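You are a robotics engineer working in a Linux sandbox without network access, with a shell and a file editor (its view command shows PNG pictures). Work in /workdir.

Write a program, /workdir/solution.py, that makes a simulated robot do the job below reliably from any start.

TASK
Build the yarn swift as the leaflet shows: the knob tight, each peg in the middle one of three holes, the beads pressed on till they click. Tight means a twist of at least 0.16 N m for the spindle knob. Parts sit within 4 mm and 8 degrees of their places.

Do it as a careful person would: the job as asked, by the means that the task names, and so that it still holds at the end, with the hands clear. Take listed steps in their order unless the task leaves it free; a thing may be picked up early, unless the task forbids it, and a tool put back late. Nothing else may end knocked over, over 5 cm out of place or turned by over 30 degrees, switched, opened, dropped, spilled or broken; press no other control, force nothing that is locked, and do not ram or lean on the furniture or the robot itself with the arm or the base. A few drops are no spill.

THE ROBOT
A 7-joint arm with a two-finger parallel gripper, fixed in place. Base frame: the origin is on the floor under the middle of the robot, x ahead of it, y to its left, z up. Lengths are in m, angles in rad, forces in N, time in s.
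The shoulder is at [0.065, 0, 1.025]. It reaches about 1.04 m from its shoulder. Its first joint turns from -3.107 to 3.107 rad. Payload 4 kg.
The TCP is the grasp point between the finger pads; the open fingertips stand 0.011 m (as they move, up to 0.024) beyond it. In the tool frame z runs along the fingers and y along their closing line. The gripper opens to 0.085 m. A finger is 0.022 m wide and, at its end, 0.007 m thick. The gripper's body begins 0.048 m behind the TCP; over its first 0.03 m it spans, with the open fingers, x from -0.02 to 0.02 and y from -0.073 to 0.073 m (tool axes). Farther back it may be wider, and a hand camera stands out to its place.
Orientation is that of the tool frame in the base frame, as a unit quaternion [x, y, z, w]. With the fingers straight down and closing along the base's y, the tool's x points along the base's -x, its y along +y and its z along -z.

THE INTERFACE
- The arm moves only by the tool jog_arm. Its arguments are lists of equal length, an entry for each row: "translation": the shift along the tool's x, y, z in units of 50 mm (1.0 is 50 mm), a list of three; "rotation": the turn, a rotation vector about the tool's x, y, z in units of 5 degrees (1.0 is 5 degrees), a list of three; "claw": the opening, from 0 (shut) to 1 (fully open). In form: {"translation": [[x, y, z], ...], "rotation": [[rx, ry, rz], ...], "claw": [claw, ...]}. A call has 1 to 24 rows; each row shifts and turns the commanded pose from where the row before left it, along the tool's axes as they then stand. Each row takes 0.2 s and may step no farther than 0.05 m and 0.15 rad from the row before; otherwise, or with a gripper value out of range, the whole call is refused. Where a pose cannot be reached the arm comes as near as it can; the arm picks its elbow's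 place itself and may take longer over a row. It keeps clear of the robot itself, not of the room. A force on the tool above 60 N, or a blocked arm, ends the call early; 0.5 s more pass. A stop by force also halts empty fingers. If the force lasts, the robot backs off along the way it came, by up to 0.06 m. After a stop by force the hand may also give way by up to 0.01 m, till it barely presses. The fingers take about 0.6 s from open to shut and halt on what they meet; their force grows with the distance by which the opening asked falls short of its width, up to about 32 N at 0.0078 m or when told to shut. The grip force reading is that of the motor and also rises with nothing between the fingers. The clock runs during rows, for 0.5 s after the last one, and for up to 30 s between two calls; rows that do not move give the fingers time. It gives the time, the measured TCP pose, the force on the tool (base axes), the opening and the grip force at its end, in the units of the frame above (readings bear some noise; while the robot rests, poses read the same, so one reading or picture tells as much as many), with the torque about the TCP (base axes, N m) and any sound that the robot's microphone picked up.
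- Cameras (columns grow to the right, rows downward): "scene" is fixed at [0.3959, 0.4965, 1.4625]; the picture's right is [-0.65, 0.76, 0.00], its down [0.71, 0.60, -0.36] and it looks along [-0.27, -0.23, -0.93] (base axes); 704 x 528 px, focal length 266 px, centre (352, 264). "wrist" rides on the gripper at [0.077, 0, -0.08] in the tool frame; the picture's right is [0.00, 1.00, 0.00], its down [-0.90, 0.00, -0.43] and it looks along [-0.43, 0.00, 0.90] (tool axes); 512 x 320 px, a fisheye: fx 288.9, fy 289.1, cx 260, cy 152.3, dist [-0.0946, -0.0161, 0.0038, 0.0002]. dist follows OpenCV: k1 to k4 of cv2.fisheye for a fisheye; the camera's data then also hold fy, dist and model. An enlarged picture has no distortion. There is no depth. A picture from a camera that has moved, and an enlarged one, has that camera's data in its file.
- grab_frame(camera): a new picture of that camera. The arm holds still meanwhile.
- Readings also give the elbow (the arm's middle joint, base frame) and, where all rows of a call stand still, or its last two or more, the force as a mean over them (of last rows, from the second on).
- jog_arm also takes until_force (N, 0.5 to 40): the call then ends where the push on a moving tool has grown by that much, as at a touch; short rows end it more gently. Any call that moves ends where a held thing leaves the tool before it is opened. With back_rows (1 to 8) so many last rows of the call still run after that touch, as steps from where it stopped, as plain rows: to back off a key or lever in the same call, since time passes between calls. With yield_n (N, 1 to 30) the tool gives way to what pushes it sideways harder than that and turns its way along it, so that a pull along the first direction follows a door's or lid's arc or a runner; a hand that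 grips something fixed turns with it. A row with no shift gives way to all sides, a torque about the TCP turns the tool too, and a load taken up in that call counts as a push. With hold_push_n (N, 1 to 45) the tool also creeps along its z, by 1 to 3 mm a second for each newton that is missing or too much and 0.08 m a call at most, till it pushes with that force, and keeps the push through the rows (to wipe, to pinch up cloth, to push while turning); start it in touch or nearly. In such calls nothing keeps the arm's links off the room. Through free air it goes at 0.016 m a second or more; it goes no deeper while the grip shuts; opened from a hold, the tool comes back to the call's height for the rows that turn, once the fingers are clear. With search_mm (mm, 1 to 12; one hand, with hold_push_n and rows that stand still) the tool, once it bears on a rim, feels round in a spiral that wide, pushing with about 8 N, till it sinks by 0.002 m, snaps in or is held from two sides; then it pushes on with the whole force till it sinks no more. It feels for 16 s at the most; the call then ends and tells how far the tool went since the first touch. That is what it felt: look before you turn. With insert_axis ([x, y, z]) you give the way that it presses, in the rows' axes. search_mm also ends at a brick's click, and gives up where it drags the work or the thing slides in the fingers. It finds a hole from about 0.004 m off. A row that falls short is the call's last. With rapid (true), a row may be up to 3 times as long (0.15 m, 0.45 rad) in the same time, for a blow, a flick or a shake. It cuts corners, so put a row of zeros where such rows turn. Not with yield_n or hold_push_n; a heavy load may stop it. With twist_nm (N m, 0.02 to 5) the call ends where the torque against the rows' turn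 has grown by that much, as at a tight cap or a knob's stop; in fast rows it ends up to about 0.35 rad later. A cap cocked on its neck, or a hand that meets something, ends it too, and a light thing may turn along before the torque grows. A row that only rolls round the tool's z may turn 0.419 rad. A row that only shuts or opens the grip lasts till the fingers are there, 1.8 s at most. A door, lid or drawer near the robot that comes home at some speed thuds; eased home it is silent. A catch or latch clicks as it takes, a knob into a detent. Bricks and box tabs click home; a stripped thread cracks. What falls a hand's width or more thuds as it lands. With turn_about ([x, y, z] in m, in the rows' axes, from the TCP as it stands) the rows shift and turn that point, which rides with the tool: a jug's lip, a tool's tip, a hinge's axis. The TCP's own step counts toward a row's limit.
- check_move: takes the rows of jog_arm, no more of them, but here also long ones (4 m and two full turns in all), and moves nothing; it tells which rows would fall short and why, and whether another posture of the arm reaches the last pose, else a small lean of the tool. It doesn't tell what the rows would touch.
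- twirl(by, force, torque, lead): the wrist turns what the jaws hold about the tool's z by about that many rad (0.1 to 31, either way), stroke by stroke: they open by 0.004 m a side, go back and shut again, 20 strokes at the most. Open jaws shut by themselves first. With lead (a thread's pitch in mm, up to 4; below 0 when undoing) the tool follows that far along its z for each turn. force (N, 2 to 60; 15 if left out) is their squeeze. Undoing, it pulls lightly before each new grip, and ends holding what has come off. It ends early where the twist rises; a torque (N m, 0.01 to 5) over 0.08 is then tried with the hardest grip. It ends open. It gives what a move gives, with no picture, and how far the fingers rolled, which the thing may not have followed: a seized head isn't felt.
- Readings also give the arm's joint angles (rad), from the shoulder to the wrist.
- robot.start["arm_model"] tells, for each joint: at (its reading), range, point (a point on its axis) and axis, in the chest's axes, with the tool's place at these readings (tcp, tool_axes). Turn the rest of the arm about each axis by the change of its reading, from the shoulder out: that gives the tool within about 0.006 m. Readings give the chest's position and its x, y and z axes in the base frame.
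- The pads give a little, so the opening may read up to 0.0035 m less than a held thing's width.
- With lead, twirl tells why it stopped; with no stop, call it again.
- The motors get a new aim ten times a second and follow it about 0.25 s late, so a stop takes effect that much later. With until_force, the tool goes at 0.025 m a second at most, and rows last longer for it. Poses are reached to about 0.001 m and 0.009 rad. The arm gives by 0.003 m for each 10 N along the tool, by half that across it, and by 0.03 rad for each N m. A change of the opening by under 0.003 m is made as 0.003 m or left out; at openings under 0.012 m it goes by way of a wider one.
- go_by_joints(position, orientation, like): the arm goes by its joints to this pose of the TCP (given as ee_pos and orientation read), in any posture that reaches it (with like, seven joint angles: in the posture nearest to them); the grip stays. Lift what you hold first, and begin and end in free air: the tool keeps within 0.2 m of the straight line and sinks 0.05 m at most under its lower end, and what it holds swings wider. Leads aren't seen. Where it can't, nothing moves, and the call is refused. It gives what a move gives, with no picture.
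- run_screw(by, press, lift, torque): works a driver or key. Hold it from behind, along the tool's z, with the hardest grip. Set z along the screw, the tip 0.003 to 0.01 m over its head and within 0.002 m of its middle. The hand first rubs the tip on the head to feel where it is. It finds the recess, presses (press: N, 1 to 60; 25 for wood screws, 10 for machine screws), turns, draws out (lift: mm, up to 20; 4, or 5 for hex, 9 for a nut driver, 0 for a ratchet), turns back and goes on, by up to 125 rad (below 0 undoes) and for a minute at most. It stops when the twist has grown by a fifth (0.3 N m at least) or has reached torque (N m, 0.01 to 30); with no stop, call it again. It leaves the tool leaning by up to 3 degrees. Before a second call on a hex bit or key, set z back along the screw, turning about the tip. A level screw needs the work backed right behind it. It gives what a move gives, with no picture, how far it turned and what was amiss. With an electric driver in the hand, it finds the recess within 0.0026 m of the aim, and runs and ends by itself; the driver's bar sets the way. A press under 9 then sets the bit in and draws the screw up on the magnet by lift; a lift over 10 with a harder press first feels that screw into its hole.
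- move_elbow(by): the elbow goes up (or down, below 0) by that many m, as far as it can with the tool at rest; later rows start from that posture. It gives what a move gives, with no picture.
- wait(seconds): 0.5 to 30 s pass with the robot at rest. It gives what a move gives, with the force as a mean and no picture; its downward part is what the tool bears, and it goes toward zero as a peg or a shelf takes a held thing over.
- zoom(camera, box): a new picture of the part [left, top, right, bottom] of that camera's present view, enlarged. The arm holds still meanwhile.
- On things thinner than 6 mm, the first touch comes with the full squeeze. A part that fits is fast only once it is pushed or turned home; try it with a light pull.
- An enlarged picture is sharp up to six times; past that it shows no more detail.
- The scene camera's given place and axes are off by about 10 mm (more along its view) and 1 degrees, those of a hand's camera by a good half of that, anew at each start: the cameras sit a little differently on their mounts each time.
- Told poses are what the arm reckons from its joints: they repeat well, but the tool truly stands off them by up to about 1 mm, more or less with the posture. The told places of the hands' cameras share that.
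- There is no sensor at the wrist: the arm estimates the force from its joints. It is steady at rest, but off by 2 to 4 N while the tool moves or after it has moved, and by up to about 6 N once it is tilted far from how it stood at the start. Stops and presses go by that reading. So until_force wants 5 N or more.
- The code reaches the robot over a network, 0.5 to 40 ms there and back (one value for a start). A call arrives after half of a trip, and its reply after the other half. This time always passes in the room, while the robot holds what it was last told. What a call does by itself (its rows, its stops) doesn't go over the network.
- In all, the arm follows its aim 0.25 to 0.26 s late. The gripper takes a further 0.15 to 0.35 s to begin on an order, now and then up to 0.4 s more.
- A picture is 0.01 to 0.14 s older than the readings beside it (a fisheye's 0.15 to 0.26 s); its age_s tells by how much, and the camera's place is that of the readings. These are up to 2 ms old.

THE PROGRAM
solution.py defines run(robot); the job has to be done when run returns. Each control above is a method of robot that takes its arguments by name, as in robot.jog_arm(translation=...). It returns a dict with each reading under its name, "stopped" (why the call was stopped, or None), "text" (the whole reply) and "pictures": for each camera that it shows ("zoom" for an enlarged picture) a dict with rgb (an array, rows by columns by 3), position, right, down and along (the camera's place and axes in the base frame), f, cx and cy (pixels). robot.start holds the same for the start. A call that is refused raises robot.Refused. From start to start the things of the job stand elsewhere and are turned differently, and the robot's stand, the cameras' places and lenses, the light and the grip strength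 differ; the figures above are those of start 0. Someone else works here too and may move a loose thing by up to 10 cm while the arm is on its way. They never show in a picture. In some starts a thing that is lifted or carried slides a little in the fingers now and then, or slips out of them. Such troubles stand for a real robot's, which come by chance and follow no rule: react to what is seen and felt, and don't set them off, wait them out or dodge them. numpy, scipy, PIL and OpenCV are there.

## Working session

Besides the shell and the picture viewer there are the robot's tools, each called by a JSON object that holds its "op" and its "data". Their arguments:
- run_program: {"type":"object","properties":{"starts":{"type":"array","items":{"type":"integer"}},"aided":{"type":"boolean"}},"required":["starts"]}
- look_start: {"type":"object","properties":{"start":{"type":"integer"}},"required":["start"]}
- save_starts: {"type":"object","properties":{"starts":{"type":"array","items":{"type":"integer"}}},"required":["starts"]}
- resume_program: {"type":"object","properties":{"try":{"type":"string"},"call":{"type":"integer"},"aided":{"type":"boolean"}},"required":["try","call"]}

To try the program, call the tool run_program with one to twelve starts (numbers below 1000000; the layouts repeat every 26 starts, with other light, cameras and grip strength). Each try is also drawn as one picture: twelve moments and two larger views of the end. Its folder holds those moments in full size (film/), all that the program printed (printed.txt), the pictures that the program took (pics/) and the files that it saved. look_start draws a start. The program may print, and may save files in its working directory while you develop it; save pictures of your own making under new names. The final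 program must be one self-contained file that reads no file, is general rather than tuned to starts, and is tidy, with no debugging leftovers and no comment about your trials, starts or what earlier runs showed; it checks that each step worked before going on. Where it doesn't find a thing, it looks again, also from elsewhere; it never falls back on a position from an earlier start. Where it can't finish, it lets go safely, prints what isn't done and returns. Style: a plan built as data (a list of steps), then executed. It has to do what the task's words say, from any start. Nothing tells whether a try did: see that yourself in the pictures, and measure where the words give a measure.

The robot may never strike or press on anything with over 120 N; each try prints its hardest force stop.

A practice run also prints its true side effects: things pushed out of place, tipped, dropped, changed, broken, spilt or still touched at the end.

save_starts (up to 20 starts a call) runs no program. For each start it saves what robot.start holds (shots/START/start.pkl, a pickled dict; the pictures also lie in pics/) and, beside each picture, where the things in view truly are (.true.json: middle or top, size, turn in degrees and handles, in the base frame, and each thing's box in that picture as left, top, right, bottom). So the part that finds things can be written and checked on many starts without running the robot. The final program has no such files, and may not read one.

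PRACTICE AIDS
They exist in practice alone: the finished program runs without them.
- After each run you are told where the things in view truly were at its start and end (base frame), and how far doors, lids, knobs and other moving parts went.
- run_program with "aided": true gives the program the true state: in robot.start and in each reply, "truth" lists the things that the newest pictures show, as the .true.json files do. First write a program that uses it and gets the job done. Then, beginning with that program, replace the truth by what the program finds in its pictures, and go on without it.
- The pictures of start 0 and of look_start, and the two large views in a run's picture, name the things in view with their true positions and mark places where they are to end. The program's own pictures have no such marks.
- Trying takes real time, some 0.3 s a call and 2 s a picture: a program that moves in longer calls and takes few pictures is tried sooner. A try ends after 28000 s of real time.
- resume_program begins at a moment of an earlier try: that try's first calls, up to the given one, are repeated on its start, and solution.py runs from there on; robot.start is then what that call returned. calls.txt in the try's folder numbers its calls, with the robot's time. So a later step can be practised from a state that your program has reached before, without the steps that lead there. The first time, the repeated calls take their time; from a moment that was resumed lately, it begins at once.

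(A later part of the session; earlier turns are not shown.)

```bash
cd /workdir; wc -l dev/p*.py dev/dbg.py; cat dev/p1.py dev/p2.py
```

```text
  300 dev/p1.py
  161 dev/p2.py
  233 dev/p3.py
  201 dev/p4.py
  161 dev/p5.py
  480 dev/p6.py
   37 dev/dbg.py
 1573 total
"""Builds the yarn swift: finds the parts with the hand camera and fits them in the leaflet's order."""
from dataclasses import dataclass, field, replace
from typing import Callable

import cv2
import numpy as np
from scipy.optimize import least_squares
from scipy.spatial.transform import Rotation

MM = 1e-3
DEG = np.pi / 180
UP = np.array([0.0, 0.0, 1.0])
TABLE = 0.74


class Trouble(Exception):
    """An attempt at a step went wrong."""


class Lost(Trouble):
    """A part is nowhere to be found; trying again won't help."""


# ---------------------------------------------------------------- geometry

def wrap(angle, period=2 * np.pi):
    return (angle + period / 2) % period - period / 2


def heading(angle):
    """Level unit vectors at these angles from the x axis."""
    angle = np.asarray(angle, float)
    return np.stack([np.cos(angle), np.sin(angle), np.zeros_like(angle)], -1)


def turn(vector):
    return Rotation.from_rotvec(vector).as_matrix()


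def turn_between(a, b):
    """The rotation vector from axes a to axes b, given in a."""
    return Rotation.from_matrix(a.T @ b).as_rotvec()


def norm(v):
    return np.linalg.norm(v, axis=-1)


def flat(v):
    return np.asarray(v) * (1, 1, 0)


def at_height(p, z):
    return np.array([p[0], p[1], z])


@dataclass(frozen=True)
class Pose:
    p: np.ndarray
    R: np.ndarray = field(default_factory=lambda: np.eye(3))

    def __matmul__(self, other):
        return Pose(self.out(other.p), self.R @ other.R)

    def __add__(self, shift):
        return Pose(self.p + shift, self.R)

    def inverse(self):
        return Pose(-self.p @ self.R, self.R.T)

    def out(self, points):
        return np.asarray(points) @ self.R.T + self.p

    def into(self, points):
        return (points - self.p) @ self.R

    @property
    def yaw(self):
        return np.arctan2(self.R[1, 0], self.R[0, 0])

    @property
    def tilt(self):
        return np.arccos(np.clip(self.R[2, 2], -1, 1))


def upright(p, yaw=0.0):
    return Pose(np.asarray(p, float), turn(yaw * UP))


@dataclass(frozen=True)
class Solid:
    """A box, or with round=True a cylinder about z of radius half[0]."""
    pose: Pose
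    half: np.ndarray
    round: bool = False

    def distance(self, points):
        q = np.abs(self.pose.into(points))
        if self.round:
            q = np.stack([np.hypot(q[..., 0], q[..., 1]), q[..., 2]], -1) - self.half[::2]
        else:
            q = q - self.half
        return norm(np.maximum(q, 0)) + np.minimum(q.max(-1), 0)

    def surface(self):
        """Points along its edges, about a centimetre apart."""
        x, y, z = self.half
        if self.round:
            rim = x * heading(np.arange(20) * np.pi / 10)
            points = [rim + up * UP for up in np.linspace(-z, z, int(z / 0.006) + 2)]
        else:
            points = [[(along, a, b) for a in (-y, y) for b in (-z, z)]
                      for along in np.linspace(-x, x, int(x / 0.006) + 2)]
        return self.pose.out(np.vstack(points))


def cylinder(radius, low, high):
    return Solid(Pose(UP * (low + high) / 2 * MM), np.array([radius, radius, (high - low) / 2]) * MM, True)


def block(x0, x1, width, low, high):
    return Solid(Pose(np.array([x0 + x1, 0, low + high]) / 2 * MM), np.array([x1 - x0, width, high - low]) / 2 * MM)


def distance_to(solids, points):
    nearest = np.full(points.shape[:-1], np.inf)
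    for solid in solids:
        nearest = np.minimum(nearest, solid.distance(points))
    return nearest


# ---------------------------------------------------------------- the parts
# A part's frame has its origin in the middle of its underside. Sizes are in mm here. An outline is a
# list of edges, each a row of points with a row of tangents, as seen from an eye in the part's frame.

def circle(radius, z, x=0.0, n=48):
    out = heading(np.arange(n) * 2 * np.pi / n)
    return radius * out + (x, 0, z), np.cross(UP, out)


def near_arc(radius, z, eye, n=16):
    half = 0.85 * np.arccos(min(1.0, radius / max(norm(eye[:2]), 1e-6)))
    out = heading(np.arctan2(eye[1], eye[0]) + np.linspace(-half, half, n if half > 0.3 else 0))
    return radius * out + z * UP, np.cross(UP, out)


def segment(a, b, n):
    a, b = np.array(a, float), np.array(b, float)
    return a + (np.arange(n)[:, None] + 0.5) / n * (b - a), np.tile((b - a) / norm(b - a), (n, 1))


def flanks(radius, low, high, eye, n=12):
    away = norm(eye[:2])
    if away < 1.6 * radius:
        return []
    sides = radius * heading(np.arctan2(eye[1], eye[0]) + np.array([-1, 1]) * np.arccos(radius / away))
    return [segment(side + low * UP, side + high * UP, n) for side in sides]


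def dome(radius, z, eye, n=48):
    """The contour of a ball, where it lies on the ball's upper half."""
    sight = eye - z * UP
    away = norm(sight)
    axes = np.linalg.svd(sight[None])[2]
    out = heading(np.arange(n) * 2 * np.pi / n) @ axes[[1, 2, 0]]
    points = sight * (radius / away) ** 2 + out * radius * np.sqrt(1 - (radius / away) ** 2)
    upper = points[:, 2] > -1.0
    return points[upper] + z * UP, np.cross(sight / away, out)[upper]


def ring_outline(height, *radii):
    return lambda eye: [circle(r, height, n=48 if r > 10 else 32) for r in radii]


def base_outline(eye):
    return [circle(75.3, 5.5, n=72), circle(66, 15.5, n=72), circle(20.8, 40.6), circle(2, 108, n=20),
            *flanks(4.7, 46, 92, eye)]


def arm_outline(notched_top):
    def outline(eye):
        edges = [circle(5.2, 11 if notched_top else 22, n=32)]
        for end in (-1, 1):
            edges += [circle(5.25, 22, x=end * x, n=32) for x in (100, 140, 180)]
            edges += [segment((end * 18, y, 22), (end * 198, y, 22), 45) for y in (-15, 15)]
            edges += [segment((end * x, -13, 22), (end * x, 13, 22), 8) for x in (200, 15.4)[:1 + notched_top]]
        return edges
    return outline


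def knob_outline(eye):
    """The knob is too dark to show its facets: only the edges that bound it count."""
    edges = []
    for side in range(10):
        out = heading((side + 0.5) * np.pi / 5)
        facets = [-UP, out, 0.8 * out + 0.6 * UP, UP]
        for (r, z), below, above in zip([(17, 0), (17, 14), (14.05, 18)], facets, facets[1:]):
            a, b = r * heading(np.array([side, side + 1]) * np.pi / 5) + z * UP
            if (below @ (eye - a)) * (above @ (eye - a)) < 0:
                edges.append(segment(0.9 * a + 0.1 * b, 0.1 * a + 0.9 * b, 7))
    return edges


def peg_outline(eye):
    far_side = -flat(eye)
    return [circle(2.72, 101, n=24), near_arc(3.97, 99.4, far_side), near_arc(7, 89.7, far_side, 24),
            near_arc(7, 16.5, eye, 20), *flanks(7, 20, 86, eye, 16), *flanks(3.97, 93, 99, eye, 4)]


def bead_outline(eye):
    return [dome(10.95, 9.5, eye), near_arc(10.95, 0, eye, 20)]


def rack_outline(eye):
    corners = 50 * np.array([[1, 1, 0], [-1, 1, 0], [-1, -1, 0], [1, -1, 0], [1, 1, 0]]) + 21 * UP
    return [segment(a, b, 20) for a, b in zip(corners, corners[1:])]


# Colours are judged as (red, green, blue), scaled so that the table's brightness is 1.

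def red(c):
    return c[0] > 1.5 * c[1]


def teal(c):
    return c[1] > 1.2 * c[0]


def plain(c):
    return not red(c) and not teal(c)


def light(c):
    return plain(c) and c[1] ** 2 > 1.22 * c[2]


def dark(c):
    return plain(c) and not light(c)


@dataclass(frozen=True, eq=False)
class Kind:
    name: str
    outline: Callable
    solids: tuple
    size: tuple             # length, breadth and height (mm)
    colour: Callable
    count: int = 1
    period: float = 0.0     # the turn after which it looks the same; 0 if it is round
    width: float = 0.0      # between the fingers (mm)
    grip: tuple = (0, 1.5)  # x and z (mm) of the fingers' lowest corner
    leans: tuple = (25, 35, 15, 50)     # of the fingers from the part's axis (degrees), the best first


def ring(name, colour, height, *radii, **more):
    across = 2 * radii[0]
    return Kind(name, ring_outline(height, *radii), (cylinder(radii[0], 0, height),), (across, across, height),
                colour, width=across, **more)


BASE = Kind("base", base_outline, (cylinder(75, 0, 5.5), cylinder(66, 0, 15.5), cylinder(20.8, 0, 40.6),
                                   cylinder(4.7, 0, 94), cylinder(2, 0, 108)),
            (150, 150, 108), light, width=41.6, grip=(0, 19), leans=(40, 50))
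BEARING = ring("ball bearing", plain, 11, 20, 16.3, 9, 5.1)
WASHER = ring("thrust washer", light, 9, 25, 5.1)
COLLAR = ring("brass collar", plain, 12, 17.9, 5.1)
DISC = ring("yarn rest disc", teal, 10, 23.9, 7.5, count=4, leans=(30, 40, 50))
PALE_ARM = Kind("pale arm", arm_outline(True),
                (block(-200, -15.4, 30, 0, 22), block(15.4, 200, 30, 0, 22), block(-16, 16, 30, 0, 11)),
                (400, 30, 22), light, period=np.pi, width=30, leans=(10, 20, 30))
DARK_ARM = Kind("dark arm", arm_outline(False), (block(-200, 200, 30, 0, 22),),
                (400, 30, 22), dark, period=np.pi, width=30, grip=(-30, 1.5), leans=(10, 20, 30))
KNOB = Kind("spindle knob", knob_outline, (cylinder(15.8, 0, 14), cylinder(13, 0, 18)),
            (34, 34, 18), dark, period=np.pi / 5, width=32.5, leans=(0,))
PEG = Kind("yarn peg", peg_outline, (cylinder(5, 0, 16), cylinder(6.9, 16, 89), cylinder(3, 89, 101)),
           (14, 14, 101), plain, count=4, width=14, grip=(0, 57), leans=(20, 27, 12, 35))
BEAD = Kind("peg bead", bead_outline, (cylinder(10.9, 0, 10), cylinder(6, 0, 18)),
            (22, 22, 20), red, count=4, width=22)
RACK = Kind("peg rack", rack_outline, (block(-50, 50, 100, 0, 21),), (100, 100, 21), light, period=np.pi / 2)
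KINDS = (BASE, RACK, PALE_ARM, DARK_ARM, BEARING, WASHER, COLLAR, KNOB, DISC, BEAD, PEG)
RACK_HOLES = np.array([(x, y, 5) for x in (-25, 25) for y in (-25, 25)]) * MM


@dataclass(eq=False)
class Thing:
    kind: Kind
    pose: Pose
    fitted: bool = False

    def solids(self):
        return [replace(s, pose=self.pose @ s.pose) for s in self.kind.solids]

    def surface(self):
        return np.vstack([s.surface() for s in self.solids()])

    @property
    def top(self):
        return self.pose.out(self.kind.size[2] * MM * UP)


# ---------------------------------------------------------------- pictures

def sample(image, pixels):
    pixels = np.asarray(pixels, np.float32)
    return cv2.remap(image, pixels[..., 0], pixels[..., 1], cv2.INTER_LINEAR, borderMode=cv2.BORDER_CONSTANT)


def told_pose(picture):
    axes = np.column_stack([picture["right"], picture["down"], picture["along"]])
    return Pose(np.array(picture["position"], float), Rotation.from_matrix(axes).as_matrix())


def project(lens, points):
    """Pixels of points that are given in the camera's frame."""
    x, y, z = np.moveaxis(points, -1, 0)
    if lens.get("model") == "fisheye":
        r = np.hypot(x, y) + 1e-12
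        t = np.minimum(np.arctan2(r, z), 1.4)
        scale = t * np.polyval([*lens["dist"][::-1], 1], t * t) / r
    else:
        scale = 1 / np.maximum(z, 1e-4)
    return np.stack([lens["cx"] + lens["f"] * scale * x, lens["cy"] + lens.get("fy", lens["f"]) * scale * y], -1)


@dataclass(frozen=True)
class Match:
    pose: Pose
    quality: float      # the share of the visible outline that lies on an edge of the picture
    count: int          # the visible points of the outline


class View:
    """A picture, with the means to lay a part's outline on its edges."""

    def __init__(self, picture, camera, fingers=np.zeros((0, 4))):
        self.picture, self.camera, self.fingers = picture, camera, fingers
        self.rgb = np.ascontiguousarray(picture["rgb"])
        self.slopes = {}

    def pixels(self, points):
        return project(self.picture, self.camera.into(points))

    def unhidden(self):
        """A mask of the pixels that show the room and not the fingers or the lens's dark corners."""
        mask = cv2.erode((self.rgb.max(-1) > 0).astype(np.uint8), np.ones((5, 5), np.uint8))
        centres = self.fingers[:, :3]
        sizes = 1.25 * self.picture["f"] * self.fingers[:, 3] / norm(centres - self.camera.p) + 3
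        for centre, size in zip(np.round(self.pixels(centres)).astype(int).tolist(), sizes):
            cv2.circle(mask, centre, int(size), 0, -1)
        return mask

    def slope(self, blur):
        """The picture's gradients along columns and rows, and the size of their noise."""
        if blur not in self.slopes:
            image = cv2.GaussianBlur(16 * np.sqrt(self.rgb.astype(np.float32)), (0, 0), blur)
            gx, gy = (cv2.Sobel(image, -1, *d) * blur / 8 for d in ((1, 0), (0, 1)))
            self.slopes[blur] = gx, gy, float(np.median(norm(gx[::4, ::4])))
        return self.slopes[blur]

    def shows(self, points, own=(), others=()):
        """Which points are in the picture and not behind the fingers or these solids."""
        uv = self.pixels(points)
        seen = np.all((uv > 3) & (uv < np.array(self.rgb.shape[1::-1]) - 4), -1)
        rays = self.camera.p - points
        length = norm(rays)
        rays = rays / length[:, None]
        to_ball = self.fingers[:, :3] - points[:, None]
        along = np.clip(np.einsum("nkj,nj->nk", to_ball, rays), 0, length[:, None])
        seen &= np.all(norm(to_ball - along[..., None] * rays[:, None]) > self.fingers[:, 3], 1)
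        middle = points.mean(0) if len(points) else self.camera.p
        others = [s for s in others if s.distance(middle) < 0.3]
        steps = np.minimum(np.arange(0, 0.16, 0.003), length[seen, None])
        path = points[seen, None] + steps[..., None] * rays[seen, None]
        seen[seen] = (distance_to(own, path).min(1) > -0.6 * MM) & (distance_to(others, path).min(1) > 1.5 * MM)
        return seen

    def outline(self, kind, pose, others=()):
        """The visible points of a part's outline and their tangents, in the part's frame."""
        edges = kind.outline(pose.into(self.camera.p) / MM)
        points, tangents = np.vstack([e[0] for e in edges]) * MM, np.vstack([e[1] for e in edges])
        seen = self.shows(pose.out(points), Thing(kind, pose).solids(), others)
        return points[seen], tangents[seen]

    def normals(self, pose, points, tangents):
        uv = self.pixels(pose.out(points))
        along = self.pixels(pose.out(points + 1e-4 * tangents)) - uv
        return uv, along[:, ::-1] * (1, -1) / (norm(along)[:, None] + 1e-12)

    def crossing(self, pixels, normals, blur):
        """The gradient's size across and along an edge with these normals."""
        gx, gy, _ = self.slope(blur)
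        a, b = sample(gx, pixels), sample(gy, pixels)
        nx, ny = normals[..., :1], normals[..., 1:]
        return norm(a * nx + b * ny), norm(a * ny - b * nx)

    def slide(self, pose, points, tangents, reach):
        """The level shift, up to reach, that lays the outline best on edges, and its score."""
        uv, normals = self.normals(pose, points, tangents)
        middle = pose.out(points).mean(0)
        per_metre = (self.pixels(middle + MM * np.eye(3)[:2]) - self.pixels(middle)) / MM
        pixel = 1 / norm(per_metre).max()
        blur = float(np.clip(round(reach / pixel / 20), 1.5, 5))
        steps = np.arange(-int(reach / pixel / blur), int(reach / pixel / blur) + 1) * pixel * blur
        shifts = np.stack(np.meshgrid(steps, steps), -1).reshape(-1, 2)
        shifts = shifts[norm(shifts) <= reach]
        scores = []
        for some in np.array_split(shifts, len(shifts) // 2000 + 1):
            across, along = self.crossing(uv + (some @ per_metre)[:, None], normals[None], blur)
            scores.append(np.tanh((across - along) / 10).mean(1))
        scores = np.concatenate(scores)
        return np.append(shifts[scores.argmax()], 0), scores.max()

    def edges_near(self, uv, normals, width):
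        """For each outline pixel, the nearest clear edge within width, and whether there is one."""
        offsets = np.arange(-width - 0.5, width + 0.6, 0.5)
        across, along = self.crossing(uv[:, None] + offsets[:, None] * normals[:, None], normals[:, None], 1.0)
        inner = across[:, 1:-1]
        peaks = (inner >= across[:, :-2]) & (inner > across[:, 2:]) & (inner > 1.5 * along[:, 1:-1])
        peaks &= inner > max(1.5, 3.5 * self.slope(1.0)[2])
        best = (peaks * np.sqrt(inner) * np.exp(-(offsets[1:-1] / width) ** 2)).argmax(1)
        rows = np.arange(len(uv))
        a, b, c = (across[rows, best + k] for k in range(3))
        found = peaks[rows, best]
        offset = offsets[best + 1] + found * 0.25 * (a - c) / np.minimum(a - 2 * b + c, -1e-6)
        return uv + offset[:, None] * normals, found

    def match(self, kind, pose, reach, others=(), give=(5, 5, 0, 0, 0, 0), yaws=(0,), axes=np.eye(3)):
        """Fits a part near pose. give: how far it may shift (mm) and turn (degrees) along these axes."""
        best = (-np.inf, pose)
        for yaw in yaws:
            start = Pose(pose.p, pose.R @ turn(yaw * UP))
            points, tangents = self.outline(kind, start, others)
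            if len(points) >= 16:
                shift, score = self.slide(start, points, tangents, reach)
                best = max(best, (score, start + shift), key=lambda b: b[0])
        start = best[1]
        points, tangents = self.outline(kind, start, others)
        if len(points) < 16:
            return Match(pose, 0.0, 0)
        spread = np.array(give) * np.repeat([MM, DEG], 3)
        free = np.diag(spread)[spread > 0]
        pivot = start.out(points).mean(0)

        def moved(x):
            change = x @ free
            rotation = turn(axes @ change[3:])
            return Pose(pivot + rotation @ (start.p - pivot) + axes @ change[:3], rotation @ start.R)

        x = np.zeros(len(free))
        for width in (5, 3.5, 2.5, 2):
            uv, normals = self.normals(moved(x), points, tangents)
            edges, found = self.edges_near(uv, normals, width)

            def misses(x):
                return ((self.pixels(moved(x).out(points[found])) - edges[found]) * normals[found]).sum(1)

            x = least_squares(lambda x: np.append(misses(x), 0.5 * x), x, loss="soft_l1" if width > 4 else "cauchy",
                              f_scale=0.7, xtol=1e-4, ftol=1e-4).x
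        return Match(moved(x), float((np.abs(misses(x)) < 1.2).sum() / len(points)), len(points))
```

```bash
cd /workdir; cat dev/p3.py dev/p4.py
```

```text
# ---------------------------------------------------------------- the hand

SHOULDER = np.array([0.06, 0.0, 1.025])
WRIST_TO_TCP = 0.3095
WRIST_REACH = (0.29, 0.712)     # from the shoulder, short of the folded and the stretched arm
FULL_OPENING = 0.085
PAD_HALF_WIDTH = 0.011


def attitude(yaw, lean):
    """Tool axes with the camera on the side yaw and the fingers leaning out that way."""
    out = heading(yaw)
    x = np.cos(lean) * out + np.sin(lean) * UP
    z = np.sin(lean) * out - np.cos(lean) * UP
    return np.column_stack([x, np.cross(z, x), z])


def yaw_and_lean(axes):
    return np.arctan2(axes[0, 1], -axes[1, 1]), np.arctan2(axes[2, 0], -axes[2, 2])


def bearing(p):
    return np.arctan2(p[1] - SHOULDER[1], p[0] - SHOULDER[0])


def radius(p):
    return norm(flat(p - SHOULDER))


def stretch(tool):
    return norm(tool.p - WRIST_TO_TCP * tool.R[:, 2] - SHOULDER)


def overreach(tool):
    """How far the wrist would lie outside its working range."""
    return max(0.0, stretch(tool) - WRIST_REACH[1], WRIST_REACH[0] - stretch(tool))


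def twist(tool):
    """About how far the last joint would stand from the middle of its range."""
    return abs(wrap(yaw_and_lean(tool.R)[0] - bearing(tool.p)))


def fingertip(opening):
    """How far the fingertips stand beyond the TCP; the fingers swing on parallel links."""
    return np.sqrt(0.05715 ** 2 - (0.0366 - (FULL_OPENING - opening) / 2) ** 2) - 0.0331


def finger_balls(opening):
    """Balls (x, y, z, radius) that cover the fingers, in the tool's frame."""
    tip, y = fingertip(opening), opening / 2
    balls = [(x, y + 0.0036, tip - back, 0.0045) for x in (-0.0075, 0, 0.0075) for back in np.arange(4, 40, 6) * MM]
    for x in (-0.006, 0.006):
        balls += [(x, y + 0.011, tip - 0.026, 0.008), (x, y + 0.014, tip - 0.038, 0.011),
                  (x, y + 0.02, tip - 0.052, 0.013), (x, 0.039 + y / 2, -0.052, 0.015), (x, 0.052, -0.072, 0.016)]
    balls = np.array(balls)
    return np.vstack([balls, balls * (1, -1, 1, 1)])


BODY_BALLS = np.array([(0, y, -0.066, 0.021) for y in (-0.03, -0.01, 0.01, 0.03)]
                      + [(0, 0, -back, 0.046) for back in np.arange(0.115, 0.33, 0.03)]
                      + [(0.08, 0, -0.095, 0.028), (0.055, 0, -0.115, 0.025), (0.06, 0, -0.16, 0.04)])


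def hand_balls(opening):
    return np.vstack([finger_balls(opening), BODY_BALLS])


def room(solids, tools, balls):
    """The least distance between these solids and these balls, for each pose of the tool."""
    centres = np.array([tool.out(balls[:, :3]) for tool in tools])
    return np.minimum((distance_to(solids, centres) - balls[:, 3]).min(1), 1.0)


def straight(start, goal, step=0.03):
    shift, rotation = goal.p - start.p, turn_between(start.R, goal.R)
    count = int(np.ceil(max(norm(shift) / step, norm(rotation) / 0.12, 1)))
    return [Pose(start.p + k * shift, start.R @ turn(k * rotation)) for k in np.arange(1, count + 1) / count]


def swing(start, goal, last_joint):
    """The poses of a swing round the shoulder that keeps the last joint in its range."""
    def polar(tool, near):
        yaw, lean = yaw_and_lean(tool.R)
        angle = bearing(tool.p)
        return np.array([radius(tool.p), angle, tool.p[2], near + wrap(yaw - angle - near), lean])

    begin = polar(start, last_joint)
    change = polar(goal, 0.0) - begin
    length = norm(change[:3] * (1, max(begin[0], begin[0] + change[0]), 1))
    count = int(np.ceil(max(length / 0.03, np.hypot(change[1] + change[3], change[4]) / 0.11, 1)))
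    return [Pose(at_height(SHOULDER + r * heading(angle), z), attitude(angle + roll, lean))
            for r, angle, z, roll, lean in begin + np.arange(1, count + 1)[:, None] / count * change]


def within_reach(tool, farthest=1.0):
    """The pose, drawn toward the shoulder till the arm reaches it."""
    inward = -heading(bearing(tool.p))
    tool = tool + max(0.0, radius(tool.p) - farthest) * inward
    while stretch(tool) > WRIST_REACH[1] and radius(tool.p) > 0.35:
        tool = tool + 0.005 * inward
    return tool


class Hand:
    """Moves the tool and keeps its latest readings."""

    def __init__(self, robot):
        self.robot = robot
        self.opening = FULL_OPENING
        self.holding = 0.0      # the width of what the fingers hold
        self.heard = ""
        self.note(robot.start)

    def note(self, reply):
        self.reply = reply
        self.pose = Pose(np.array(reply["ee_pos"], float), Rotation.from_quat(reply["orientation"]).as_matrix())
        self.last_joint = reply["joint angles"][6]
        self.force = np.array(reply["ft_force"], float)
        self.width = reply["width"]
        self.heard += str(reply.get("heard", ""))
        if self.width < self.holding - 0.007:
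            self.holding = 0.0
            raise Trouble("the part slipped out of the fingers")
        return not reply.get("stopped")

    def follow(self, path, still=0, **guard):
        """Runs through these poses, a row each. False if the move was stopped."""
        steps = [a.inverse() @ b for a, b in zip([self.pose, *path], path)]
        steps += [Pose(np.zeros(3))] * still
        for first in range(0, len(steps), 24):
            rows = steps[first:first + 24]
            if not self.note(self.robot.jog_arm(
                    translation=[(s.p / 0.05).tolist() for s in rows],
                    rotation=[(turn_between(np.eye(3), s.R) / (5 * DEG)).tolist() for s in rows],
                    claw=[float(self.opening / FULL_OPENING)] * len(rows), **guard)):
                return False
        return True

    def line(self, goal, step=0.03, **options):
        return self.follow(straight(self.pose, goal, step), **options)

    def shift(self, by, step=0.03, **options):
        return self.line(self.pose + by, step, **options)

    def settle(self, goal, point=np.zeros(3), within=0.45 * MM):
        """Brings a point that rides with the tool to where goal puts it, as nearly as the joints allow."""
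        for attempt in range(7):
            miss = goal.out(point) - self.pose.out(point)
            askew = norm(turn_between(self.pose.R, goal.R))
            if norm(flat(miss)) < within + attempt * 0.05 * MM and abs(miss[2]) < 1.5 * MM and askew < 0.013:
                return
            target = goal if askew > 0.01 else self.pose + miss * (0.7 if norm(miss) < 1.5 * MM else 1)
            if not self.line(target, 0.01, still=2):
                break
        if norm(goal.out(point) - self.pose.out(point)) > 3 * MM:
            raise Trouble("the hand doesn't get to its place")

    def set_opening(self, opening):
        self.opening = float(np.clip(opening, 0, FULL_OPENING))
        self.holding = 0.0
        self.follow([], still=1)

    def rest(self, seconds=0.5):
        self.note(self.robot.wait(seconds=seconds))


class Eye:
    """Takes pictures with the hand camera, whose true mount on the hand is found by calibration."""

    def __init__(self, hand):
        self.hand = hand
        self.lens = hand.robot.start["pictures"]["wrist"]
        told = hand.pose.inverse() @ told_pose(self.lens)
        self.axes = Pose(np.zeros(3), told.R)
        self.mount = self.axes.inverse() @ told

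    def camera(self, tool):
        return tool @ self.axes @ self.mount

    def tool_for(self, target, yaw, lean, distance, aside=(0, 0)):
        """The tool's pose that has target at this distance before the camera, off its axis by aside."""
        tool = Pose(np.zeros(3), attitude(yaw, lean))
        return tool + (target - self.camera(tool).out([*aside, distance]))

    def view(self, picture, tool, camera):
        balls = np.vstack([finger_balls(self.hand.width), BODY_BALLS[:4]])
        balls[:, :3] = tool.out(balls[:, :3])
        return View(picture, camera, balls)

    def foresee(self, tool):
        """A view from this pose, good for asking what it would show."""
        return self.view(self.lens, tool, self.camera(tool))

    def taken(self, picture):
        return self.view(picture, self.hand.pose, Pose(self.hand.pose.p, told_pose(picture).R) @ self.mount)

    def wide(self):
        self.hand.rest()
        return self.taken(self.hand.robot.grab_frame(camera="wrist")["pictures"]["wrist"])

    def look(self, points, margin=0.01):
        """An enlarged picture of these points and what lies within margin of them."""
        self.hand.rest()
        around = (np.reshape(points, (-1, 1, 3)) + margin * heading(np.arange(8) * np.pi / 4)).reshape(-1, 3)
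        uv = self.foresee(self.hand.pose).pixels(around)
        size = np.array(self.lens["rgb"].shape[1::-1], float)
        low, high = np.clip(uv.min(0), 0, size), np.clip(uv.max(0), 0, size)
        half = np.clip((high - low).max() / 2, 40, size[1] / 2)
        middle = np.clip((low + high) / 2, half, size - half)
        box = [*(middle - half).tolist(), *(middle + half).tolist()]
        return self.taken(self.hand.robot.zoom(camera="wrist", box=box)["pictures"]["zoom"])

    def calibrate(self, sightings):
        """Fits the mount to (camera, point) pairs: one point of known height, as each view placed it."""
        frames = [camera @ self.mount.inverse() for camera, _ in sightings]
        seen = np.array([camera.into(point) for camera, point in sightings])
        rough = np.median([point for _, point in sightings], 0)

        def mount(x):
            return self.mount @ Pose(x[:3] * MM, turn(x[3:6] * MM))

        def misses(x):
            point = at_height(rough[:2] + x[6:] * MM, TABLE + DISC.size[2] * MM)
            rays = np.array([(frame @ mount(x)).into(point) for frame in frames])
            return (rays - seen * rays[:, 2:] / seen[:, 2:])[:, :2] / MM

        x = least_squares(lambda x: np.append(misses(x), x[:6] / 50), np.zeros(8), loss="soft_l1", f_scale=0.3).x
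        if np.percentile(norm(misses(x)), 75) > 0.8:
            raise Trouble("the views of the calibration don't agree")
        self.mount = mount(x)


# ---------------------------------------------------------------- the table

CELL = 0.002
GRID = np.stack(np.meshgrid(np.arange(-0.95, 1.1, CELL), np.arange(-1.0, 1.0, CELL), [TABLE + 0.006]), -1)[:, :, 0]


def grown(mask, by):
    size = 2 * int(round(by / CELL)) + 1
    return cv2.dilate(mask.astype(np.uint8), cv2.getStructuringElement(cv2.MORPH_ELLIPSE, (size, size))) > 0


def shrunk(mask, by):
    return ~grown(~mask, by)


def patches(mask, least):
    """The connected parts of a mask that cover at least this area."""
    count, labels, stats, _ = cv2.connectedComponentsWithStats(mask.astype(np.uint8), connectivity=4)
    return [labels == k for k in range(1, count) if stats[k, cv2.CC_STAT_AREA] * CELL ** 2 >= least]


@dataclass(frozen=True)
class Blob:
    pose: Pose          # its middle, with x along its length
    length: float
    breadth: float
    colour: np.ndarray


class Map:
    """A picture laid out on the plane of the table."""

    def __init__(self, view, reach=0.42):
        self.view = view
        column, row = np.round((view.camera.p - GRID[0, 0])[:2] / CELL).astype(int)
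        cells = int(reach / CELL)
        self.window = np.s_[max(row - cells, 0):row + cells, max(column - cells, 0):column + cells]
        self.points = GRID[self.window]
        pixels = view.pixels(self.points)
        rgb = cv2.blur(sample(view.rgb, pixels).astype(np.float32), (2, 2)) + 4
        self.seen = (sample(view.unhidden(), pixels) > 0) & (view.camera.into(self.points)[..., 2] > 0)
        blueness = np.log(rgb[..., 2] / rgb[..., :2].max(-1))
        bluish = self.seen & (blueness > 0.04)
        if not bluish.any():
            raise Trouble("the table isn't in view")
        self.bare = self.seen & (blueness > 0.3 * np.median(blueness[bluish]))
        self.colours = rgb / np.median(rgb[bluish].mean(-1))

    def beneath(self, point):
        """Whether the camera looks down steeply enough on this point."""
        return norm(flat(point - self.view.camera.p)) < 0.9 * (self.view.camera.p[2] - TABLE)

    def cover(self, solids):
        """The cells that these solids hide."""
        eye = self.view.camera.p
        mask = np.zeros(self.seen.shape, np.uint8)
        for solid in solids:
            rays = solid.surface() - eye
            cast = eye + rays * (self.points[0, 0, 2] - eye[2]) / np.minimum(rays[:, 2:], -0.02)
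            cells = np.round((cast - self.points[0, 0])[:, :2] / CELL).astype(np.int32)
            cv2.fillConvexPoly(mask, cv2.convexHull(cells), 1)
        return mask > 0

    def blobs(self, solids):
        """What lies on the table besides these solids."""
        known = grown(self.cover(solids), 0.004)
        strange = grown(shrunk(self.seen & ~self.bare & ~known, CELL), CELL)
        for patch in patches(strange, 1.2e-4):
            rim = grown(patch, 0.006) & ~grown(patch, CELL) & self.seen & ~known
            if patch.sum() * CELL ** 2 < 0.035 and rim.any() and self.bare[rim].mean() > 0.6:
                middle, sides, angle = cv2.minAreaRect(self.points[patch][:, :2].astype(np.float32))
                yaw = angle * DEG + (sides[1] > sides[0]) * np.pi / 2
                yield Blob(upright(at_height(middle, TABLE), yaw), max(sides) + CELL, min(sides) + CELL,
                           np.median(self.colours[patch], 0))

    def paper_edge(self):
        """Points where a large bright sheet borders on the bare table."""
        bright = self.seen & ~self.bare & (self.colours[..., 1] > 1.15)
        sheets = [grown(patch, 0.004) & self.bare for patch in patches(grown(bright, CELL), 0.022)]
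        return self.points[np.any([np.zeros_like(bright), *sheets], 0)]


def leaflet_solids(edge):
    """The leaning leaflet, from points on its border, most of which lie along its foot."""
    if len(edge) < 100:
        return []

    def best_line(yaw):
        depth = edge @ heading(yaw)
        counts, bounds = np.histogram(depth, np.arange(depth.min(), depth.max() + 0.016, 0.008))
        return counts.max(), yaw, bounds[counts.argmax()] + 0.004

    _, yaw, depth = max(best_line(yaw) for yaw in bearing(edge.mean(0)) + np.arange(-50, 50, 0.5) * DEG)
    foot = upright(at_height(depth * heading(yaw), TABLE), yaw)
    along = foot.into(edge)
    ends = np.percentile(along[np.abs(along[:, 0]) < 0.006, 1], [1, 99])
    board = Pose(np.array([0, ends.mean(), 0]), turn([0, -60 * DEG, 0])) @ Pose(np.array([0.15, 0, -0.06]))
    return [Solid(foot @ board, np.array([0.16, max(np.ptp(ends) / 2, 0.44 - np.ptp(ends) / 2) + 0.01, 0.06]))]


def guesses(kind, blob):
    """The poses in which a part of this kind could make this blob, or a blob of which this is a part."""
    length, breadth, height = np.array(kind.size) * MM
    along = blob.pose.R[:, 0]
    if not kind.colour(blob.colour):
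        return []
    if kind is PEG:
        if not (0.06 < blob.length < 0.125 and blob.breadth < 0.024):
            return []
        return [lying(kind, blob.pose.p + way * (blob.length / 2 - height), way) for way in (along, -along)]
    if length > 2 * breadth:
        if not (0.15 < blob.length < 1.1 * length and 0.8 < blob.breadth / breadth < 1.9):
            return []
        return [blob.pose + way * (blob.length - length) / 2 for way in (along, -along)]
    if not (0.75 < blob.length / length < 1.2 + 0.8 * height / length and blob.breadth > 0.4 * breadth):
        return []
    turns = np.linspace(0, kind.period, int(kind.period / (11 * DEG)), endpoint=False) if kind.period else [0]
    return [upright(blob.pose.p, blob.pose.yaw + by) for by in turns]


def lying(kind, foot, way):
    """The pose of a round part on its side, with its x axis down and its top toward way."""
    return Pose(at_height(foot, TABLE + kind.size[1] / 2 * MM), np.column_stack([-UP, np.cross(way, -UP), way]))


def sight(view, kind, pose, reach, others=()):
    """Fits a part that rests in this pose but for a level shift and a turn about the vertical."""
    turns = kind.period > 0 or pose.tilt > 0.5
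    match = view.match(kind, pose, reach, others, give=(5, 5, 3, 0, 0, 8 * turns))
    ray = match.pose.out(kind.size[2] * MM * UP) - view.camera.p
    return replace(match, pose=match.pose + ray * (pose.p[2] - match.pose.p[2]) / ray[2])


class Scene:
    """What is known to stand on the table."""

    def __init__(self, eye):
        self.eye = eye
        self.things = []
        self.held = None
        self.leaflet = []
        self.paper_edge = np.zeros((0, 3))
        self.table = np.zeros(GRID.shape[:2], bool)

    def of(self, kind):
        return [thing for thing in self.things if thing.kind is kind]

    def loose(self, *kinds):
        return [t for t in self.things if t.kind in (kinds or KINDS) and not t.fitted and t is not self.held]

    def missing(self):
        return [kind for kind in KINDS if len(self.of(kind)) < kind.count]

    def forget(self, thing):
        self.things = [other for other in self.things if other is not thing]

    def solids(self, *but):
        return self.leaflet + [s for thing in self.things if thing not in (self.held, *but) for s in thing.solids()]

    def notice(self, charting=False):
        """Looks round: forgets the loose things that are gone from their places and finds the new ones."""
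        chart = Map(self.eye.wide())
        if charting:
            self.table[chart.window] |= chart.bare
            self.paper_edge = np.vstack([self.paper_edge, chart.paper_edge()])
            self.leaflet = leaflet_solids(self.paper_edge)
        for thing in self.loose():
            place = shrunk(chart.cover(thing.solids()), 0.004)
            open_to_view = place & chart.seen & ~grown(chart.cover(self.solids(thing)), 0.004)
            if open_to_view.sum() > max(12, 0.3 * place.sum()) and chart.bare[open_to_view].mean() > 0.45:
                self.forget(thing)
        for blob in chart.blobs(self.solids()):
            if chart.beneath(blob.pose.p):
                self.identify(blob)
        for rack in self.of(RACK):
            if PEG in self.missing() and chart.beneath(rack.pose.p):
                self.count_pegs(rack)

    def identify(self, blob):
        open_kinds = [kind for kind in KINDS if sum(thing.fitted for thing in self.of(kind)) < kind.count]
        trials = [(kind, pose) for kind in open_kinds for pose in guesses(kind, blob)]
        if trials:
            ends = blob.pose.out([(way * (blob.length - blob.breadth) / 2, 0, 0.01) for way in (-1, 1)])
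            view = self.eye.look(ends, blob.breadth / 2 + 0.025)
            self.add(*max(((kind, sight(view, kind, pose, 0.016, self.solids())) for kind, pose in trials),
                          key=lambda trial: trial[1].quality))

    def count_pegs(self, rack):
        view = self.eye.look([rack.pose.p, rack.pose.p + 0.106 * UP], 0.05)
        for hole in rack.pose.out(RACK_HOLES):
            if all(norm(flat(peg.pose.p - hole)) > 0.02 for peg in self.of(PEG)):
                self.add(PEG, sight(view, PEG, Pose(hole), 0.004, self.solids()))

    def add(self, kind, match):
        if match.quality >= 0.5 and match.count >= 25:
            for earlier in self.loose(kind):
                if kind.count == 1 or norm(earlier.pose.p - match.pose.p) < kind.size[1] * MM:
                    self.forget(earlier)
            self.things.append(Thing(kind, match.pose))
```

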